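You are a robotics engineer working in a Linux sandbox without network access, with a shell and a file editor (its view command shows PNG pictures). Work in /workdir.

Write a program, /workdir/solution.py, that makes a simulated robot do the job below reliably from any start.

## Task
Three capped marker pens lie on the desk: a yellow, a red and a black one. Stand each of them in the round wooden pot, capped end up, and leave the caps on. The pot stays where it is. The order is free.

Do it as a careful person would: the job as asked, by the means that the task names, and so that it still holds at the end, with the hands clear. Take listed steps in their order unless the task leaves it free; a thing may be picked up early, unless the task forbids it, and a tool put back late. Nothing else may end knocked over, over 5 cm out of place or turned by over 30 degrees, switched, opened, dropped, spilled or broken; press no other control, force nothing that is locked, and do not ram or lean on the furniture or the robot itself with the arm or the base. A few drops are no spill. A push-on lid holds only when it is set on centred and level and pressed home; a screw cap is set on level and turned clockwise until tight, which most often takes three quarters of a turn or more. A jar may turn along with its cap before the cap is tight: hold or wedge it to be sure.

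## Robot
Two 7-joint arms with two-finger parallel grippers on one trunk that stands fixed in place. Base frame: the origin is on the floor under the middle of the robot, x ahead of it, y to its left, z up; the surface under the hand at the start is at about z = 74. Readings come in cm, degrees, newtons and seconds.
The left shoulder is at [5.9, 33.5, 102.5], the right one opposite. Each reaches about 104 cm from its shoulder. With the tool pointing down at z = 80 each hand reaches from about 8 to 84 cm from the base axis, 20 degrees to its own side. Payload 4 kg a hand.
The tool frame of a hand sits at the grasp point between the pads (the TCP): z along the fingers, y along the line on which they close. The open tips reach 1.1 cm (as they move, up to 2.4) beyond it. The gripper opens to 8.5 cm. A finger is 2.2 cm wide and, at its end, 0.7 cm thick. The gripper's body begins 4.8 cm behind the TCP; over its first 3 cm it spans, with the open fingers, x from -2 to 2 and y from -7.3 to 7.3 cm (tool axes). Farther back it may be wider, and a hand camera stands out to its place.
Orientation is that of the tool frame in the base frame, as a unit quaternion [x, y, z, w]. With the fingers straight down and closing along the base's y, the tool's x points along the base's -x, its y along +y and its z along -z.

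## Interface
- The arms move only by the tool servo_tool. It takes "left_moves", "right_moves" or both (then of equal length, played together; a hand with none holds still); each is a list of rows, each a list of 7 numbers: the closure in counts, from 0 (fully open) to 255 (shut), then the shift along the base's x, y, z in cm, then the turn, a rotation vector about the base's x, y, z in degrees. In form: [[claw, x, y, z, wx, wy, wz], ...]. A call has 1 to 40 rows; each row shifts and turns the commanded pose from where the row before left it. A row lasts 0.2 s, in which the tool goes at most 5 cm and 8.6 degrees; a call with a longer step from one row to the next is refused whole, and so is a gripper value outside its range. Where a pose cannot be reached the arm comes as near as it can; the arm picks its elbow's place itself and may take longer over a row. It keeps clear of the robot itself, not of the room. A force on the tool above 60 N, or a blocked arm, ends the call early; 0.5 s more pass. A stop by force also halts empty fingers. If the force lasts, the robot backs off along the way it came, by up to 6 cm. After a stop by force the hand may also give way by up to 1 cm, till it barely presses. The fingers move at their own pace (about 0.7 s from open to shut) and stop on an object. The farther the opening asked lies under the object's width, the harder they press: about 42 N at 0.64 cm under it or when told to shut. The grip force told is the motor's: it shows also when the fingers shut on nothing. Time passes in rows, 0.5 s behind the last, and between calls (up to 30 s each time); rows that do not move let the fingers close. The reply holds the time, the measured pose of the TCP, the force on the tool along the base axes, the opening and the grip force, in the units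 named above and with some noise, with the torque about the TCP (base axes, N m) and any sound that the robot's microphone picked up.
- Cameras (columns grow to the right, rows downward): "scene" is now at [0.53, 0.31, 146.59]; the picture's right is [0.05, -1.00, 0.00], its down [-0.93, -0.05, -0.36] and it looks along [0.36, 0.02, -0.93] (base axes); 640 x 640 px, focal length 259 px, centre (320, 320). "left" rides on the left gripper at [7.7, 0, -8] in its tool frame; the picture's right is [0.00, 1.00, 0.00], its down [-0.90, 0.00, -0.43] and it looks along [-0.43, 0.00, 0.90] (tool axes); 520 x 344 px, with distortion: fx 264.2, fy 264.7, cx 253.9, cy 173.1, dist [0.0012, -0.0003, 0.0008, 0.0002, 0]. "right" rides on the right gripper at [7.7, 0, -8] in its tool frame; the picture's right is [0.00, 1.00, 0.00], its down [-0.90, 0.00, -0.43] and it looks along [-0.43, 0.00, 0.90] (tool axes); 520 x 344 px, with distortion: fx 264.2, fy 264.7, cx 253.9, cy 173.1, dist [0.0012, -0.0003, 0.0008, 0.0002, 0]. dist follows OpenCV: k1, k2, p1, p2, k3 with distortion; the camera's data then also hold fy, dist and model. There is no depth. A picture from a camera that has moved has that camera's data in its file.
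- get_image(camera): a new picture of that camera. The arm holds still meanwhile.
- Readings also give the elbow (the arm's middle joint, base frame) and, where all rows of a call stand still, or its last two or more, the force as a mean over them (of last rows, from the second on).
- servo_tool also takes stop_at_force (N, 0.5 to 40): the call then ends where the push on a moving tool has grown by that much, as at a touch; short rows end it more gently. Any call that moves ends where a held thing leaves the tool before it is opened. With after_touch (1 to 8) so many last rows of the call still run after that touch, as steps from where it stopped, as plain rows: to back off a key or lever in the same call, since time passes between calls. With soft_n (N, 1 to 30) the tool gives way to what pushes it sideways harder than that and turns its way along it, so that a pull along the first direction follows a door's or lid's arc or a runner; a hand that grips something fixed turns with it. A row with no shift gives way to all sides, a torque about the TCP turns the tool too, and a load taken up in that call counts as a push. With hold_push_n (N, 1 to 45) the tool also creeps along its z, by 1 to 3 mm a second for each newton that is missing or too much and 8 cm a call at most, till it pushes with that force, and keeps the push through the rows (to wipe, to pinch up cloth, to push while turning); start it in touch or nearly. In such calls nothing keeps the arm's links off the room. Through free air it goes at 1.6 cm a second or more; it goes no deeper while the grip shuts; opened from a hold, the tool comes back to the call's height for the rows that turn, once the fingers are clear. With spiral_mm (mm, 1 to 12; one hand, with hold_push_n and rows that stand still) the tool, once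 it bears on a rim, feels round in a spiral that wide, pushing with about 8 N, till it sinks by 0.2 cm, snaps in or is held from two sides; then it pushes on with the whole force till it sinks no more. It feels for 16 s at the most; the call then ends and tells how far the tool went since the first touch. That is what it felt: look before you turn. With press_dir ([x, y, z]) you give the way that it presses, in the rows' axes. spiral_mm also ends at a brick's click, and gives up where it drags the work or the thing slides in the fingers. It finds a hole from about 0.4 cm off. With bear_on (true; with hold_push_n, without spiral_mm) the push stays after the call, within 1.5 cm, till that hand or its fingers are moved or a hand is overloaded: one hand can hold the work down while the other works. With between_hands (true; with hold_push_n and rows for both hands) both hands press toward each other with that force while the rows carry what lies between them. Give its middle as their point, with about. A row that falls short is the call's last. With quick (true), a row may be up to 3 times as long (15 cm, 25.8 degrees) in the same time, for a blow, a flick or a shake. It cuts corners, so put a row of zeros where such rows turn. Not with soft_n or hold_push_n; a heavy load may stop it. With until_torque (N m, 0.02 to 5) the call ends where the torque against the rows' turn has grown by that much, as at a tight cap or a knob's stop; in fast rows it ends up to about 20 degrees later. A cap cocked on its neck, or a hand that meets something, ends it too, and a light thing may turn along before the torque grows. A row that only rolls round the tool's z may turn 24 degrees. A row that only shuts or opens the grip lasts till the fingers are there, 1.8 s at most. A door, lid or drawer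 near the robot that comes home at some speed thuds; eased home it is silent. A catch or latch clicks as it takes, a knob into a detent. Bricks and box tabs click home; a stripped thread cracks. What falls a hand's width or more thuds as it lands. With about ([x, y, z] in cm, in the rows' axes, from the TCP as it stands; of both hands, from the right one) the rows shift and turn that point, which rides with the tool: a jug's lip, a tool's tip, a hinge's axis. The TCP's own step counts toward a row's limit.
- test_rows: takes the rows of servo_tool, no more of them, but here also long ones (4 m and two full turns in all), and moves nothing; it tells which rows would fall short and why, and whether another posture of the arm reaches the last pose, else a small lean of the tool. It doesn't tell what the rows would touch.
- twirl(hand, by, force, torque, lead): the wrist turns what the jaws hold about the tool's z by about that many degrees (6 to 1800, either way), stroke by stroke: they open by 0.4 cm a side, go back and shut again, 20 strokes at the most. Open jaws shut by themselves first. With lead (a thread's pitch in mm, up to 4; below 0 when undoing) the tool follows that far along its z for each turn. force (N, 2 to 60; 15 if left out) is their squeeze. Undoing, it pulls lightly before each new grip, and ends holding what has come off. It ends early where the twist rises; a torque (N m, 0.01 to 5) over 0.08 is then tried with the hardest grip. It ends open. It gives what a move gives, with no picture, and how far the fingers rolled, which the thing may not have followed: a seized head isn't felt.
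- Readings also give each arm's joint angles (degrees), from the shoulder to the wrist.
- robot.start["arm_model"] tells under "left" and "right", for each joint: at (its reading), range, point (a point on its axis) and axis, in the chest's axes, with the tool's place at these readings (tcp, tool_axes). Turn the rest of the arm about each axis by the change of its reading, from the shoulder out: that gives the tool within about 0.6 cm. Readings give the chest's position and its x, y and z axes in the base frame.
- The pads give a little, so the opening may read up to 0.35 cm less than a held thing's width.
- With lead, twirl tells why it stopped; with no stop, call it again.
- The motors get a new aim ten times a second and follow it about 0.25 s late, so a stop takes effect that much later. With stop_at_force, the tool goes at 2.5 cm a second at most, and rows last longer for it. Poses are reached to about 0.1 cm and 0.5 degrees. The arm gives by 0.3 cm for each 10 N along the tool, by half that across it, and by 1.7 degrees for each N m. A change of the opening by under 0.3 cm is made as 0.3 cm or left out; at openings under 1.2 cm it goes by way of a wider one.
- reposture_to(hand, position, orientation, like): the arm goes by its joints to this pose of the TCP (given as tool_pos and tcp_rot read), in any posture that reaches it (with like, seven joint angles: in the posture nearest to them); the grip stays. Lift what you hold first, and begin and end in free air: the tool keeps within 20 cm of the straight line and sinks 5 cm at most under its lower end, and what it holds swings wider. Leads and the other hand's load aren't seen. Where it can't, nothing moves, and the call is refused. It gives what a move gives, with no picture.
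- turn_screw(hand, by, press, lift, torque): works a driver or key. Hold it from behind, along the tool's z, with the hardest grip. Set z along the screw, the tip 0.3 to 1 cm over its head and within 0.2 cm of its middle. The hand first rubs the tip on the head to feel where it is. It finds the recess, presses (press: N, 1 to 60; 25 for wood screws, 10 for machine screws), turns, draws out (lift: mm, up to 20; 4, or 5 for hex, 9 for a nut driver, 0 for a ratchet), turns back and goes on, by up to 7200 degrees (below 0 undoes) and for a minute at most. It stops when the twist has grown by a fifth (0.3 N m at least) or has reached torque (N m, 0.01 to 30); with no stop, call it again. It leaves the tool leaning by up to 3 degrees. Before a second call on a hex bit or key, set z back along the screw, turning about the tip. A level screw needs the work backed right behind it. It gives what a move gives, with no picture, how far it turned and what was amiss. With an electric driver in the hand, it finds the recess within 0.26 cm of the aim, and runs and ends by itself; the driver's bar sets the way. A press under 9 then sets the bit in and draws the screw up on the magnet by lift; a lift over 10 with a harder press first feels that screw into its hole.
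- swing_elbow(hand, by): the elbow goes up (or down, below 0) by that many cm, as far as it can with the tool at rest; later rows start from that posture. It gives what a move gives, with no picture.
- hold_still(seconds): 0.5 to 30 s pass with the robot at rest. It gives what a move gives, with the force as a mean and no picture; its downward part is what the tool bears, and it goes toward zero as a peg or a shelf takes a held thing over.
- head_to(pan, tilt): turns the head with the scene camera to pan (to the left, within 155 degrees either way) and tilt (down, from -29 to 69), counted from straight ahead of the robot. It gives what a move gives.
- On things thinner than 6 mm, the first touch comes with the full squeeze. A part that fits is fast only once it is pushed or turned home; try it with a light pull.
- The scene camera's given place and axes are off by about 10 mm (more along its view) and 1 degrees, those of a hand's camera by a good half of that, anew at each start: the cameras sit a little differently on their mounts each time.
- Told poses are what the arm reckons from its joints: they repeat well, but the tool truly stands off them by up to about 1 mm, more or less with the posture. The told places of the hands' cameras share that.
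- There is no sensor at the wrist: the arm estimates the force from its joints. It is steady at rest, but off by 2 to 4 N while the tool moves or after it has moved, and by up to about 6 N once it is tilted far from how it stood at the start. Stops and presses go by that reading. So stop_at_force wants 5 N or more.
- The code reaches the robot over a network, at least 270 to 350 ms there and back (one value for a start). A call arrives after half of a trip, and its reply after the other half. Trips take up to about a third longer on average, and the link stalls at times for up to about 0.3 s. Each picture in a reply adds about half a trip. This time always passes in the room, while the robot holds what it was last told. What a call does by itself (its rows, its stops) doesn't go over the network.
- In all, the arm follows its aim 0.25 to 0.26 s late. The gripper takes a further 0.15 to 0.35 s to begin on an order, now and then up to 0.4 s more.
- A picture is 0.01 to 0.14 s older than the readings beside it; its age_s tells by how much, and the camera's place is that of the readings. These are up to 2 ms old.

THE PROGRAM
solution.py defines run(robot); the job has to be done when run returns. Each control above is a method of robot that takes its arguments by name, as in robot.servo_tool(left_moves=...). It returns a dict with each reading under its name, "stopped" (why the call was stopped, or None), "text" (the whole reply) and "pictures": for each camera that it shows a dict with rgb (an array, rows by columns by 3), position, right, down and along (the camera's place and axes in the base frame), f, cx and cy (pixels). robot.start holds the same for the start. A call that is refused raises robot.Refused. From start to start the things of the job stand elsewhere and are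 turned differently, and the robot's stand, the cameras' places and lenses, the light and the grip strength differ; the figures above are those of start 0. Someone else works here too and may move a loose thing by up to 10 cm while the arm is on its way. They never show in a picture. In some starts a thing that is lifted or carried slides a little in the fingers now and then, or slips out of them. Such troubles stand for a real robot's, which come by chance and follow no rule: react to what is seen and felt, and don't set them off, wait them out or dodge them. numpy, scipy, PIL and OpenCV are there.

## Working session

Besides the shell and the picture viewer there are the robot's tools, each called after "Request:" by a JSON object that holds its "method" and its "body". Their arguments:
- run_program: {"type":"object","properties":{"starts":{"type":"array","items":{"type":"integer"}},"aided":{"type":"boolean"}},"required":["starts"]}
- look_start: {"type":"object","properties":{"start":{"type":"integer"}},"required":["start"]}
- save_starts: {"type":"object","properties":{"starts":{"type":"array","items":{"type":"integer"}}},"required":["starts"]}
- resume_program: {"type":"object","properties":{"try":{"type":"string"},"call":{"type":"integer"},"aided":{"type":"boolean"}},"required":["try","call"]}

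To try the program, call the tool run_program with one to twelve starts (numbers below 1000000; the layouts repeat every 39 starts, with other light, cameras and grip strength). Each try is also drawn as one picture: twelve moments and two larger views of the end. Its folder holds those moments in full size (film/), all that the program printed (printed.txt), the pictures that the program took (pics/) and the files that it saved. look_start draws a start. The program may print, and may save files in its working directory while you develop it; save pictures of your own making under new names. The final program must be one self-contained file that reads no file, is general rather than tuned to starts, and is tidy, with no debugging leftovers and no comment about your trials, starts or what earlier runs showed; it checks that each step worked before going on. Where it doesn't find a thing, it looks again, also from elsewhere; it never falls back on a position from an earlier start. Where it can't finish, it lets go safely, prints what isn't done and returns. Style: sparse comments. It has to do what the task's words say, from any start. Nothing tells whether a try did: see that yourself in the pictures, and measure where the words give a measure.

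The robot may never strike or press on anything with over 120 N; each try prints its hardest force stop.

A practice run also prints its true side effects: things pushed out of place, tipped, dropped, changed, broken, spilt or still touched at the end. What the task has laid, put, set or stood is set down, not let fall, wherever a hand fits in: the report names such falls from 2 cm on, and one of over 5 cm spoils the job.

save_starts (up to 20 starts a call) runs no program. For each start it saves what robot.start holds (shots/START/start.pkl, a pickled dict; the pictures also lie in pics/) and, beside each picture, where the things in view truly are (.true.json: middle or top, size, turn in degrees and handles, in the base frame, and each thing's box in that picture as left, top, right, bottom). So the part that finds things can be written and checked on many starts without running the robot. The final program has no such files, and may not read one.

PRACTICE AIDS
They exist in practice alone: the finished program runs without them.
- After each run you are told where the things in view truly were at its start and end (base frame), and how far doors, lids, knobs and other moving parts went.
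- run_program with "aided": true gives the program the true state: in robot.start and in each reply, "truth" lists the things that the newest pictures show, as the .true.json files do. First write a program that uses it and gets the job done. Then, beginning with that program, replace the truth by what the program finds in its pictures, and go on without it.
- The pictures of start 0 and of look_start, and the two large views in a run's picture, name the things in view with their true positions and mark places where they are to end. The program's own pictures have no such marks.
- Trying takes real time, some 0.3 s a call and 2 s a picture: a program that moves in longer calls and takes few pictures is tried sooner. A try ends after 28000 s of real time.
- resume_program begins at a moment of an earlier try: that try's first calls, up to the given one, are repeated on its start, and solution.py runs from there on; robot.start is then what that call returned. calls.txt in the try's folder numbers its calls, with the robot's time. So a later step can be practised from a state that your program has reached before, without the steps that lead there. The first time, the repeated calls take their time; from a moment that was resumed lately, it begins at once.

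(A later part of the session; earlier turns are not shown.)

Request:
{"method": "run_program", "body": {"starts": [156,196,198,199,201,202,203,205,206,208]}}

```text
start 156: the program ran to its end; ended at 416 s after 174 calls; force stops 0; side effects: none; picture: runs/012_start156/film.png
truly, at the start (base frame, cm): marker pen middle [35.0, 15.9, 74.7], turned 0.0 degrees; pen pot top [36.0, -1.1, 75.2], turned 80.0 degrees; marker pen middle [35.8, -15.5, 74.7], turned -1.0 degrees; marker pen middle [25.9, -20.6, 74.7], turned 0.0 degrees; tablet power button middle [59.2, 23.7, 94.1], slid to -0.0 (shut 0.0, open 0.1); tablet computer middle [55.7, 12.7, 84.1], turned -89.0 degrees; toy elephant middle [70.4, -18.4, 84.7], turned -70.0 degrees; audio interface monitor knob middle [66.1, -21.0, 78.2], turned to 135.0 degrees (shut 0.0, open 270.0); computer mouse middle [42.4, -34.1, 76.5], turned -150.0 degrees; near screen middle [71.7, -23.5, 113.6], turned -103.0 degrees; audio interface phantom switch middle [65.6, -13.5, 78.0], turned to -0.0 degrees (shut 0.0, open 50.0); far screen middle [71.2, 31.7, 113.6], turned -74.0 degrees; mouse mat middle [38.4, -32.6, 74.1], turned -4.0 degrees; marker cap middle [35.7, -21.4, 74.8], turned -1.0 degrees; interface lead middle [60.8, -10.3, 74.5]; audio interface gain knob middle [66.1, -9.0, 78.2], turned to 0.0 degrees (shut 0.0, open 270.0)
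truly, at the end (base frame, cm): marker pen middle [37.1, -3.0, 81.0], turned -178.0 degrees; pen pot top [36.0, -1.1, 75.2], turned 80.0 degrees; marker pen middle [36.0, 1.5, 81.3], turned -157.0 degrees; marker pen middle [38.6, -2.2, 81.3], turned 163.0 degrees; headphones middle [39.1, 51.5, 78.6], turned -160.0 degrees; tablet power button middle [59.2, 23.7, 94.1], slid to -0.0 (shut 0.0, open 0.1); little desk lamp middle [59.8, 61.0, 101.7], turned 0.0 degrees; computer mouse middle [42.4, -34.1, 76.5], turned -150.0 degrees; mug middle [57.8, 43.2, 80.8], turned -55.0 degrees; far screen middle [71.2, 31.7, 113.6], turned -74.0 degrees; mouse mat middle [38.4, -32.6, 74.1], turned -4.0 degrees; near screen middle [71.7, -23.5, 113.6], turned -103.0 degrees; three-way outlet splitter middle [60.2, -51.9, 75.4], turned 8.0 degrees; tablet computer middle [55.7, 12.7, 84.1], turned -89.0 degrees; marker cap middle [39.2, -4.3, 86.4], turned -178.0 degrees; marker cap middle [39.9, -2.9, 87.0], turned 163.0 degrees
truly, parts that move: tablet power button slides from 0 (shut) to 1 (open) mm: -0 at the start, -0 to -0 on the way, -0 at the end; audio interface monitor knob turns from 0 (shut) to 270 (open) degrees: 135 at the start, 135 to 135 on the way, 135 at the end; audio interface phantom switch turns from 0 (shut) to 50 (open) degrees: -0 at the start, -0 to -0 on the way, -0 at the end; audio interface gain knob turns from 0 (shut) to 270 (open) degrees: 0 at the start, 0 to 0 on the way, 0 at the end
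all three pens stand in the pot

start 196: the program ran to its end; ended at 444 s after 192 calls; force stops 0; side effects: none; picture: runs/012_start196/film.png
truly, at the start (base frame, cm): marker pen middle [40.0, 15.9, 74.7], turned 0.0 degrees; marker pen middle [40.8, -15.5, 74.7], turned -1.0 degrees; marker pen middle [30.9, -20.6, 74.7], turned 0.0 degrees; tablet computer middle [60.7, 12.7, 84.1], turned -89.0 degrees; computer mouse middle [47.4, -34.1, 76.5], turned -150.0 degrees; mouse mat middle [43.4, -32.6, 74.1], turned -4.0 degrees; marker cap middle [40.7, -21.4, 74.8], turned -1.0 degrees; toy elephant middle [75.4, -18.4, 84.7], turned -70.0 degrees; audio interface monitor knob middle [71.1, -21.0, 78.2], turned to 135.0 degrees (shut 0.0, open 270.0); near screen middle [76.7, -23.5, 113.6], turned -103.0 degrees; marker cap middle [40.0, 10.0, 74.8], turned 0.0 degrees; burl pen pot middle [39.4, -1.5, 79.1], turned -179.0 degrees; audio interface phantom switch middle [70.6, -13.5, 78.0], turned to -0.0 degrees (shut 0.0, open 50.0); marker cap middle [30.9, -26.5, 74.8], turned 0.0 degrees; interface lead middle [65.8, -10.3, 74.5]; far screen middle [76.2, 31.7, 113.6], turned -74.0 degrees
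truly, at the end (base frame, cm): marker pen middle [41.9, -2.5, 81.2], turned -121.0 degrees; marker pen middle [39.7, 1.1, 81.2], turned -154.0 degrees; marker pen middle [38.0, -3.8, 81.2], turned -170.0 degrees; headphones middle [44.1, 51.5, 78.6], turned -160.0 degrees; computer mouse middle [47.4, -34.1, 76.5], turned -150.0 degrees; mouse mat middle [43.4, -32.6, 74.1], turned -4.0 degrees; little desk lamp middle [64.8, 61.0, 101.7], turned 0.0 degrees; mug middle [62.8, 43.2, 80.8], turned -55.0 degrees; far screen middle [76.2, 31.7, 113.6], turned -74.0 degrees; marker cap middle [37.5, -5.4, 86.9], turned -170.0 degrees; near screen middle [76.7, -23.5, 113.6], turned -103.0 degrees; marker cap middle [43.3, -3.5, 86.9], turned -121.0 degrees; three-way outlet splitter middle [65.2, -51.9, 75.4], turned 8.0 degrees; marker cap middle [40.4, 2.8, 86.8], turned -154.0 degrees
truly, parts that move: audio interface monitor knob turns from 0 (shut) to 270 (open) degrees: 135 at the start, 135 to 135 on the way, 135 at the end; audio interface phantom switch turns from 0 (shut) to 50 (open) degrees: -0 at the start, -0 to -0 on the way, -0 at the end; audio interface gain knob turns from 0 (shut) to 270 (open) degrees: 0 at the start, 0 to 0 on the way, 0 at the end
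the yellow pen slipped out of the fingers; looking again
the yellow pen slipped out of the fingers; looking again
all three pens stand in the pot

start 198: the program ran to its end; ended at 1196 s after 460 calls; force stops 0; side effects: none; picture: runs/012_start198/film.png
truly, at the start (base frame, cm): marker pen middle [45.0, 10.9, 74.7], turned 0.0 degrees; marker pen middle [45.8, -20.5, 74.7], turned -1.0 degrees; marker pen middle [35.9, -25.6, 74.7], turned 0.0 degrees; marker cap middle [45.0, 5.0, 74.8], turned 0.0 degrees; computer mouse middle [52.4, -39.1, 76.5], turned -150.0 degrees; tablet computer middle [65.7, 7.7, 84.1], turned -89.0 degrees; mouse mat middle [48.4, -37.6, 74.1], turned -4.0 degrees; three-way outlet splitter middle [70.2, -56.9, 75.4], turned 8.0 degrees; marker cap middle [45.7, -26.4, 74.8], turned -1.0 degrees; burl pen pot middle [56.6, -20.8, 79.1], turned 95.0 degrees; marker cap middle [35.9, -31.5, 74.8], turned 0.0 degrees; audio interface monitor knob middle [76.1, -26.0, 78.2], turned to 135.0 degrees (shut 0.0, open 270.0); near screen middle [81.7, -28.5, 113.6], turned -103.0 degrees; toy elephant middle [80.4, -23.4, 84.7], turned -70.0 degrees; interface lead middle [70.8, -15.3, 74.5]; key bunch middle [84.3, -59.4, 74.1], turned 0.0 degrees
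truly, at the end (base frame, cm): marker pen middle [57.1, -18.1, 81.3], turned 170.0 degrees; marker pen middle [58.1, -23.0, 81.2], turned -79.0 degrees; marker pen middle [40.4, -26.1, 74.9], turned 11.0 degrees; headphones middle [49.1, 46.5, 78.6], turned -160.0 degrees; marker cap middle [58.7, -24.6, 86.9], turned -79.0 degrees; marker cap middle [42.0, -31.7, 75.1], turned 11.0 degrees; computer mouse middle [52.4, -39.1, 76.5], turned -150.0 degrees; mouse mat middle [48.4, -37.6, 74.1], turned -4.0 degrees; little desk lamp middle [69.8, 56.0, 101.7], turned 0.0 degrees; marker cap middle [57.5, -16.6, 87.0], turned 170.0 degrees; mug middle [67.8, 38.2, 80.8], turned -55.0 degrees; burl pen pot middle [56.6, -20.8, 79.1], turned 95.0 degrees
truly, parts that move: audio interface monitor knob turns from 0 (shut) to 270 (open) degrees: 135 at the start, 135 to 135 on the way, 135 at the end; audio interface phantom switch turns from 0 (shut) to 50 (open) degrees: -0 at the start, -0 to -0 on the way, -0 at the end; audio interface gain knob turns from 0 (shut) to 270 (open) degrees: 0 at the start, 0 to 0 on the way, 0 at the end; far screen power button slides from 0 (shut) to 2 (open) mm: -0 at the start, -0 to -0 on the way, -0 at the end
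the black pen slipped out of the fingers; looking again
the red pen is not where it was; looking again
the fingers met something at the red pen; looking again
the fingers met something at the red pen; looking again
the red pen slipped out of the fingers; looking again
the red pen slipped out of the fingers; looking again
the red pen slipped out of the fingers; looking again
the black pen is not where it was; looking again
the black pen is not where it was; looking again
the black pen is not where it was; looking again
the black pen is not where it was; looking again
all three pens stand in the pot

start 199: the program ran to its end; ended at 355 s after 152 calls; force stops 0; side effects: none; picture: runs/012_start199/film.png
truly, at the start (base frame, cm): marker pen middle [40.0, 20.9, 74.7], turned 0.0 degrees; marker pen middle [40.8, -10.5, 74.7], turned -1.0 degrees; marker pen middle [30.9, -15.6, 74.7], turned 0.0 degrees; computer mouse middle [47.4, -29.1, 76.5], turned -150.0 degrees; mouse mat middle [43.4, -27.6, 74.1], turned -4.0 degrees; tablet power button middle [64.2, 28.7, 94.1], slid to -0.0 (shut 0.0, open 0.1); marker cap middle [40.7, -16.4, 74.8], turned -1.0 degrees; tablet computer middle [60.7, 17.7, 84.1], turned -89.0 degrees; burl pen pot middle [51.3, -7.7, 79.1], turned 90.0 degrees; marker cap middle [30.9, -21.5, 74.8], turned 0.0 degrees; marker cap middle [40.0, 15.0, 74.8], turned 0.0 degrees; near screen middle [76.7, -18.5, 113.6], turned -103.0 degrees; audio interface monitor knob middle [71.1, -16.0, 78.2], turned to 135.0 degrees (shut 0.0, open 270.0); toy elephant middle [75.4, -13.4, 84.7], turned -70.0 degrees; three-way outlet splitter middle [65.2, -46.9, 75.4], turned 8.0 degrees; far screen middle [76.2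, 36.7, 113.6], turned -74.0 degrees
truly, at the end (base frame, cm): marker pen middle [51.9, -5.2, 81.2], turned 167.0 degrees; marker pen middle [49.3, -9.5, 81.3], turned -156.0 degrees; marker pen middle [53.4, -9.4, 81.2], turned -176.0 degrees; tablet power button middle [64.2, 28.7, 94.1], slid to -0.0 (shut 0.0, open 0.1); headphones middle [44.1, 56.5, 78.6], turned -160.0 degrees; computer mouse middle [47.4, -29.1, 76.5], turned -150.0 degrees; mouse mat middle [43.4, -27.6, 74.1], turned -4.0 degrees; mug middle [62.8, 48.2, 80.8], turned -55.0 degrees; far screen middle [76.2, 36.7, 113.6], turned -74.0 degrees; marker cap middle [48.4, -10.9, 87.0], turned -156.0 degrees; little desk lamp middle [64.8, 66.0, 101.7], turned 0.0 degrees; marker cap middle [54.3, -10.8, 86.9], turned -176.0 degrees; tablet computer middle [60.7, 17.7, 84.1], turned -89.0 degrees; three-way outlet splitter middle [65.2, -46.9, 75.4], turned 8.0 degrees
truly, parts that move: tablet power button slides from 0 (shut) to 1 (open) mm: -0 at the start, -0 to -0 on the way, -0 at the end; audio interface monitor knob turns from 0 (shut) to 270 (open) degrees: 135 at the start, 135 to 135 on the way, 135 at the end; audio interface gain knob turns from 0 (shut) to 270 (open) degrees: 0 at the start, 0 to 0 on the way, 0 at the end; audio interface phantom switch turns from 0 (shut) to 50 (open) degrees: -0 at the start, -0 to -0 on the way, -0 at the end
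all three pens stand in the pot

start 201: the program ran to its end; ended at 343 s after 146 calls; force stops 0; side effects: none; picture: runs/012_start201/film.png
truly, at the start (base frame, cm): marker pen middle [40.0, 15.9, 74.7], turned 0.0 degrees; pen pot top [39.9, -1.3, 75.2], turned -177.0 degrees; marker pen middle [40.8, -15.5, 74.7], turned -1.0 degrees; marker pen middle [30.9, -20.6, 74.7], turned 0.0 degrees; computer mouse middle [47.4, -34.1, 76.5], turned -150.0 degrees; marker cap middle [40.7, -21.4, 74.8], turned -1.0 degrees; mouse mat middle [43.4, -32.6, 74.1], turned -4.0 degrees; tablet computer middle [60.7, 12.7, 84.1], turned -89.0 degrees; toy elephant middle [75.4, -18.4, 84.7], turned -70.0 degrees; burl pen pot middle [39.9, -1.3, 79.1], turned -177.0 degrees; audio interface monitor knob middle [71.1, -21.0, 78.2], turned to 135.0 degrees (shut 0.0, open 270.0); near screen middle [76.7, -23.5, 113.6], turned -103.0 degrees; marker cap middle [30.9, -26.5, 74.8], turned 0.0 degrees; marker cap middle [40.0, 10.0, 74.8], turned 0.0 degrees; audio interface phantom switch middle [70.6, -13.5, 78.0], turned to -0.0 degrees (shut 0.0, open 50.0); interface lead middle [65.8, -10.3, 74.5]
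truly, at the end (base frame, cm): marker pen middle [42.4, -2.2, 81.2], turned -147.0 degrees; pen pot top [39.9, -1.3, 75.2], turned -177.0 degrees; marker pen middle [40.4, 1.2, 81.2], turned -153.0 degrees; marker pen middle [38.5, -3.6, 81.2], turned -169.0 degrees; headphones middle [44.1, 51.5, 78.6], turned -160.0 degrees; computer mouse middle [47.4, -34.1, 76.5], turned -150.0 degrees; mouse mat middle [43.4, -32.6, 74.1], turned -4.0 degrees; little desk lamp middle [64.8, 61.0, 101.7], turned 0.0 degrees; mug middle [62.8, 43.2, 80.8], turned -55.0 degrees; far screen middle [76.2, 31.7, 113.6], turned -74.0 degrees; marker cap middle [37.9, -5.1, 86.9], turned -169.0 degrees; near screen middle [76.7, -23.5, 113.6], turned -103.0 degrees; three-way outlet splitter middle [65.2, -51.9, 75.4], turned 8.0 degrees; marker cap middle [43.8, -3.3, 86.9], turned -147.0 degrees
truly, parts that move: audio interface monitor knob turns from 0 (shut) to 270 (open) degrees: 135 at the start, 135 to 135 on the way, 135 at the end; audio interface phantom switch turns from 0 (shut) to 50 (open) degrees: -0 at the start, -0 to -0 on the way, -0 at the end; audio interface gain knob turns from 0 (shut) to 270 (open) degrees: 0 at the start, 0 to 0 on the way, 0 at the end
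all three pens stand in the pot

start 202: the program ran to its end; ended at 363 s after 158 calls; force stops 0; side effects: none; picture: runs/012_start202/film.png
truly, at the start (base frame, cm): marker pen middle [40.0, 15.9, 74.7], turned 0.0 degrees; pen pot top [45.1, -0.7, 75.2], turned 1.0 degrees; marker pen middle [40.8, -15.5, 74.7], turned -1.0 degrees; marker pen middle [30.9, -20.6, 74.7], turned 0.0 degrees; tablet power button middle [64.2, 23.7, 94.1], slid to -0.0 (shut 0.0, open 0.1); computer mouse middle [47.4, -34.1, 76.5], turned -150.0 degrees; marker cap middle [40.7, -21.4, 74.8], turned -1.0 degrees; mouse mat middle [43.4, -32.6, 74.1], turned -4.0 degrees; tablet computer middle [60.7, 12.7, 84.1], turned -89.0 degrees; marker cap middle [40.0, 10.0, 74.8], turned 0.0 degrees; marker cap middle [30.9, -26.5, 74.8], turned 0.0 degrees; burl pen pot middle [45.1, -0.7, 79.1], turned 1.0 degrees; near screen middle [76.7, -23.5, 113.6], turned -103.0 degrees; toy elephant middle [75.4, -18.4, 84.7], turned -70.0 degrees; audio interface monitor knob middle [71.1, -21.0, 78.2], turned to 135.0 degrees (shut 0.0, open 270.0); audio interface phantom switch middle [70.6, -13.5, 78.0], turned to -0.0 degrees (shut 0.0, open 50.0)
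truly, at the end (base frame, cm): marker pen middle [47.5, -2.0, 81.3], turned -162.0 degrees; pen pot top [45.1, -0.7, 75.2], turned 1.0 degrees; marker pen middle [46.1, 1.9, 81.3], turned -170.0 degrees; marker pen middle [43.1, -2.5, 81.2], turned 178.0 degrees; headphones middle [44.1, 51.5, 78.6], turned -160.0 degrees; tablet power button middle [64.2, 23.7, 94.1], slid to -0.0 (shut 0.0, open 0.1); computer mouse middle [47.4, -34.1, 76.5], turned -150.0 degrees; mouse mat middle [43.4, -32.6, 74.1], turned -4.0 degrees; little desk lamp middle [64.8, 61.0, 101.7], turned 0.0 degrees; mug middle [62.8, 43.2, 80.8], turned -55.0 degrees; far screen middle [76.2, 31.7, 113.6], turned -74.0 degrees; near screen middle [76.7, -23.5, 113.6], turned -103.0 degrees; marker cap middle [42.3, -3.9, 86.9], turned 178.0 degrees; three-way outlet splitter middle [65.2, -51.9, 75.4], turned 8.0 degrees
truly, parts that move: tablet power button slides from 0 (shut) to 1 (open) mm: -0 at the start, -0 to -0 on the way, -0 at the end; audio interface monitor knob turns from 0 (shut) to 270 (open) degrees: 135 at the start, 135 to 135 on the way, 135 at the end; audio interface phantom switch turns from 0 (shut) to 50 (open) degrees: -0 at the start, -0 to -0 on the way, -0 at the end; audio interface gain knob turns from 0 (shut) to 270 (open) degrees: 0 at the start, 0 to 0 on the way, 0 at the end; far screen power button slides from 0 (shut) to 2 (open) mm: -0 at the start, -0 to -0 on the way, -0 at the end
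all three pens stand in the pot

start 203: the program ran to its end; ended at 354 s after 149 calls; force stops 0; side effects: none; picture: runs/012_start203/film.png
truly, at the start (base frame, cm): marker pen middle [40.0, 20.9, 74.7], turned 0.0 degrees; marker pen middle [40.8, -10.5, 74.7], turned -1.0 degrees; marker pen middle [30.9, -15.6, 74.7], turned 0.0 degrees; tablet computer middle [60.7, 17.7, 84.1], turned -89.0 degrees; computer mouse middle [47.4, -29.1, 76.5], turned -150.0 degrees; mouse mat middle [43.4, -27.6, 74.1], turned -4.0 degrees; near screen middle [76.7, -18.5, 113.6], turned -103.0 degrees; toy elephant middle [75.4, -13.4, 84.7], turned -70.0 degrees; audio interface monitor knob middle [71.1, -16.0, 78.2], turned to 135.0 degrees (shut 0.0, open 270.0); burl pen pot middle [52.5, -8.9, 79.1], turned 155.0 degrees; marker cap middle [40.0, 15.0, 74.8], turned 0.0 degrees; marker cap middle [40.7, -16.4, 74.8], turned -1.0 degrees; three-way outlet splitter middle [65.2, -46.9, 75.4], turned 8.0 degrees; audio interface phantom switch middle [70.6, -8.5, 78.0], turned to -0.0 degrees (shut 0.0, open 50.0); far screen middle [76.2, 36.7, 113.6], turned -74.0 degrees; marker cap middle [30.9, -21.5, 74.8], turned 0.0 degrees
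truly, at the end (base frame, cm): marker pen middle [50.0, -10.1, 81.3], turned 164.0 degrees; marker pen middle [54.0, -6.7, 81.2], turned -169.0 degrees; marker pen middle [54.1, -11.0, 81.2], turned -152.0 degrees; headphones middle [44.1, 56.5, 78.6], turned -160.0 degrees; computer mouse middle [47.4, -29.1, 76.5], turned -150.0 degrees; mouse mat middle [43.4, -27.6, 74.1], turned -4.0 degrees; mug middle [62.8, 48.2, 80.8], turned -55.0 degrees; far screen middle [76.2, 36.7, 113.6], turned -74.0 degrees; marker cap middle [48.9, -11.2, 86.9], turned 164.0 degrees; little desk lamp middle [64.8, 66.0, 101.7], turned 0.0 degrees; marker cap middle [55.0, -12.5, 86.9], turned -152.0 degrees; tablet computer middle [60.7, 17.7, 84.1], turned -89.0 degrees; three-way outlet splitter middle [65.2, -46.9, 75.4], turned 8.0 degrees
truly, parts that move: audio interface monitor knob turns from 0 (shut) to 270 (open) degrees: 135 at the start, 135 to 135 on the way, 135 at the end; audio interface phantom switch turns from 0 (shut) to 50 (open) degrees: -0 at the start, -0 to -0 on the way, -0 at the end; audio interface gain knob turns from 0 (shut) to 270 (open) degrees: 0 at the start, 0 to 0 on the way, 0 at the end; far screen power button slides from 0 (shut) to 2 (open) mm: -0 at the start, -0 to -0 on the way, -0 at the end
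all three pens stand in the pot

start 205: the program ran to its end; ended at 351 s after 148 calls; force stops 0; side effects: none; picture: runs/012_start205/film.png
truly, at the start (base frame, cm): marker pen middle [40.0, 10.9, 74.7], turned 0.0 degrees; pen pot top [45.1, -6.6, 75.2], turned 179.0 degrees; marker pen middle [40.8, -20.5, 74.7], turned -1.0 degrees; marker pen middle [30.9, -25.6, 74.7], turned 0.0 degrees; burl pen pot middle [45.1, -6.6, 79.1], turned 179.0 degrees; tablet computer middle [60.7, 7.7, 84.1], turned -89.0 degrees; marker cap middle [40.0, 5.0, 74.8], turned 0.0 degrees; computer mouse middle [47.4, -39.1, 76.5], turned -150.0 degrees; toy elephant middle [75.4, -23.4, 84.7], turned -70.0 degrees; audio interface monitor knob middle [71.1, -26.0, 78.2], turned to 135.0 degrees (shut 0.0, open 270.0); near screen middle [76.7, -28.5, 113.6], turned -103.0 degrees; mouse mat middle [43.4, -37.6, 74.1], turned -4.0 degrees; audio interface phantom switch middle [70.6, -18.5, 78.0], turned to -0.0 degrees (shut 0.0, open 50.0); marker cap middle [40.7, -26.4, 74.8], turned -1.0 degrees; three-way outlet splitter middle [65.2, -56.9, 75.4], turned 8.0 degrees; interface lead middle [65.8, -15.3, 74.5]
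truly, at the end (base frame, cm): marker pen middle [47.4, -7.9, 81.2], turned -164.0 degrees; pen pot top [45.1, -6.6, 75.2], turned 179.0 degrees; marker pen middle [46.0, -4.0, 81.3], turned -171.0 degrees; marker pen middle [43.4, -8.5, 81.2], turned 175.0 degrees; headphones middle [44.1, 46.5, 78.6], turned -160.0 degrees; little desk lamp middle [64.8, 56.0, 101.7], turned 0.0 degrees; computer mouse middle [47.4, -39.1, 76.5], turned -150.0 degrees; mouse mat middle [43.4, -37.6, 74.1], turned -4.0 degrees; mug middle [62.8, 38.2, 80.8], turned -55.0 degrees; marker cap middle [42.4, -10.1, 86.8], turned 175.0 degrees; marker cap middle [48.6, -9.1, 86.9], turned -164.0 degrees; near screen middle [76.7, -28.5, 113.6], turned -103.0 degrees; far screen middle [76.2, 26.7, 113.6], turned -74.0 degrees
truly, parts that move: audio interface monitor knob turns from 0 (shut) to 270 (open) degrees: 135 at the start, 135 to 135 on the way, 135 at the end; audio interface phantom switch turns from 0 (shut) to 50 (open) degrees: -0 at the start, -0 to -0 on the way, -0 at the end; audio interface gain knob turns from 0 (shut) to 270 (open) degrees: 0 at the start, 0 to 0 on the way, 0 at the end
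all three pens stand in the pot

start 206: the program ran to its end; ended at 361 s after 142 calls; force stops 0; side effects: none; picture: runs/012_start206/film.png
truly, at the start (base frame, cm): marker pen middle [40.0, 10.9, 74.7], turned 0.0 degrees; pen pot top [34.6, -5.8, 75.2], turned -99.0 degrees; marker pen middle [40.8, -20.5, 74.7], turned -1.0 degrees; marker pen middle [30.9, -25.6, 74.7], turned 0.0 degrees; computer mouse middle [47.4, -39.1, 76.5], turned -150.0 degrees; mouse mat middle [43.4, -37.6, 74.1], turned -4.0 degrees; tablet power button middle [64.2, 18.7, 94.1], slid to -0.0 (shut 0.0, open 0.1); marker cap middle [40.7, -26.4, 74.8], turned -1.0 degrees; tablet computer middle [60.7, 7.7, 84.1], turned -89.0 degrees; marker cap middle [30.9, -31.5, 74.8], turned 0.0 degrees; audio interface monitor knob middle [71.1, -26.0, 78.2], turned to 135.0 degrees (shut 0.0, open 270.0); toy elephant middle [75.4, -23.4, 84.7], turned -70.0 degrees; marker cap middle [40.0, 5.0, 74.8], turned 0.0 degrees; three-way outlet splitter middle [65.2, -56.9, 75.4], turned 8.0 degrees; near screen middle [76.7, -28.5, 113.6], turned -103.0 degrees; audio interface phantom switch middle [70.6, -18.5, 78.0], turned to -0.0 degrees (shut 0.0, open 50.0)
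truly, at the end (base frame, cm): marker pen middle [37.1, -6.7, 81.2], turned -158.0 degrees; pen pot top [34.6, -5.8, 75.2], turned -99.0 degrees; marker pen middle [34.0, -3.1, 81.3], turned -141.0 degrees; marker pen middle [33.2, -8.1, 81.2], turned -168.0 degrees; headphones middle [44.1, 46.5, 78.6], turned -160.0 degrees; little desk lamp middle [64.8, 56.0, 101.7], turned 0.0 degrees; computer mouse middle [47.4, -39.1, 76.5], turned -150.0 degrees; mouse mat middle [43.4, -37.6, 74.1], turned -4.0 degrees; mug middle [62.8, 38.2, 80.8], turned -55.0 degrees; tablet power button middle [64.2, 18.7, 94.1], slid to -0.0 (shut 0.0, open 0.1); marker cap middle [32.6, -9.6, 86.9], turned -168.0 degrees; marker cap middle [38.4, -7.8, 86.9], turned -158.0 degrees; near screen middle [76.7, -28.5, 113.6], turned -103.0 degrees; far screen middle [76.2, 26.7, 113.6], turned -74.0 degrees
truly, parts that move: tablet power button slides from 0 (shut) to 1 (open) mm: -0 at the start, -0 to -0 on the way, -0 at the end; audio interface monitor knob turns from 0 (shut) to 270 (open) degrees: 135 at the start, 135 to 135 on the way, 135 at the end; audio interface phantom switch turns from 0 (shut) to 50 (open) degrees: -0 at the start, -0 to -0 on the way, -0 at the end; audio interface gain knob turns from 0 (shut) to 270 (open) degrees: 0 at the start, 0 to 0 on the way, 0 at the end
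all three pens stand in the pot

start 208: the program ran to its end; ended at 418 s after 171 calls; force stops 0; side effects: none; picture: runs/012_start208/film.png
truly, at the start (base frame, cm): marker pen middle [45.0, 15.9, 74.7], turned 0.0 degrees; marker pen middle [45.8, -15.5, 74.7], turned -1.0 degrees; marker pen middle [35.9, -20.6, 74.7], turned 0.0 degrees; tablet power button middle [69.2, 23.7, 94.1], slid to -0.0 (shut 0.0, open 0.1); tablet computer middle [65.7, 12.7, 84.1], turned -89.0 degrees; computer mouse middle [52.4, -34.1, 76.5], turned -150.0 degrees; marker cap middle [45.0, 10.0, 74.8], turned 0.0 degrees; marker cap middle [45.7, -21.4, 74.8], turned -1.0 degrees; mouse mat middle [48.4, -32.6, 74.1], turned -4.0 degrees; burl pen pot middle [49.7, -1.0, 79.1], turned 171.0 degrees; marker cap middle [35.9, -26.5, 74.8], turned 0.0 degrees; far screen middle [81.2, 31.7, 113.6], turned -74.0 degrees; near screen middle [81.7, -23.5, 113.6], turned -103.0 degrees; headphones middle [49.1, 51.5, 78.6], turned -160.0 degrees; mug middle [67.8, 43.2, 80.8], turned -55.0 degrees; audio interface monitor knob middle [76.1, -21.0, 78.2], turned to 135.0 degrees (shut 0.0, open 270.0)
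truly, at the end (base frame, cm): marker pen middle [47.9, -2.9, 81.2], turned 177.0 degrees; marker pen middle [51.9, -2.6, 81.2], turned -137.0 degrees; marker pen middle [50.7, 1.6, 81.3], turned 166.0 degrees; headphones middle [49.1, 51.5, 78.6], turned -160.0 degrees; computer mouse middle [52.4, -34.1, 76.5], turned -150.0 degrees; mouse mat middle [48.4, -32.6, 74.1], turned -4.0 degrees; tablet power button middle [69.2, 23.7, 94.1], slid to -0.0 (shut 0.0, open 0.1); little desk lamp middle [69.8, 61.0, 101.7], turned 0.0 degrees; mug middle [67.8, 43.2, 80.8], turned -55.0 degrees; marker cap middle [46.9, -4.3, 86.9], turned 177.0 degrees; far screen middle [81.2, 31.7, 113.6], turned -74.0 degrees
truly, parts that move: tablet power button slides from 0 (shut) to 1 (open) mm: -0 at the start, -0 to -0 on the way, -0 at the end; audio interface monitor knob turns from 0 (shut) to 270 (open) degrees: 135 at the start, 135 to 135 on the way, 135 at the end; audio interface phantom switch turns from 0 (shut) to 50 (open) degrees: -0 at the start, -0 to -0 on the way, -0 at the end; audio interface gain knob turns from 0 (shut) to 270 (open) degrees: 0 at the start, 0 to 0 on the way, 0 at the end; far screen power button slides from 0 (shut) to 2 (open) mm: -0 at the start, -0 to -0 on the way, -0 at the end
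all three pens stand in the pot
```

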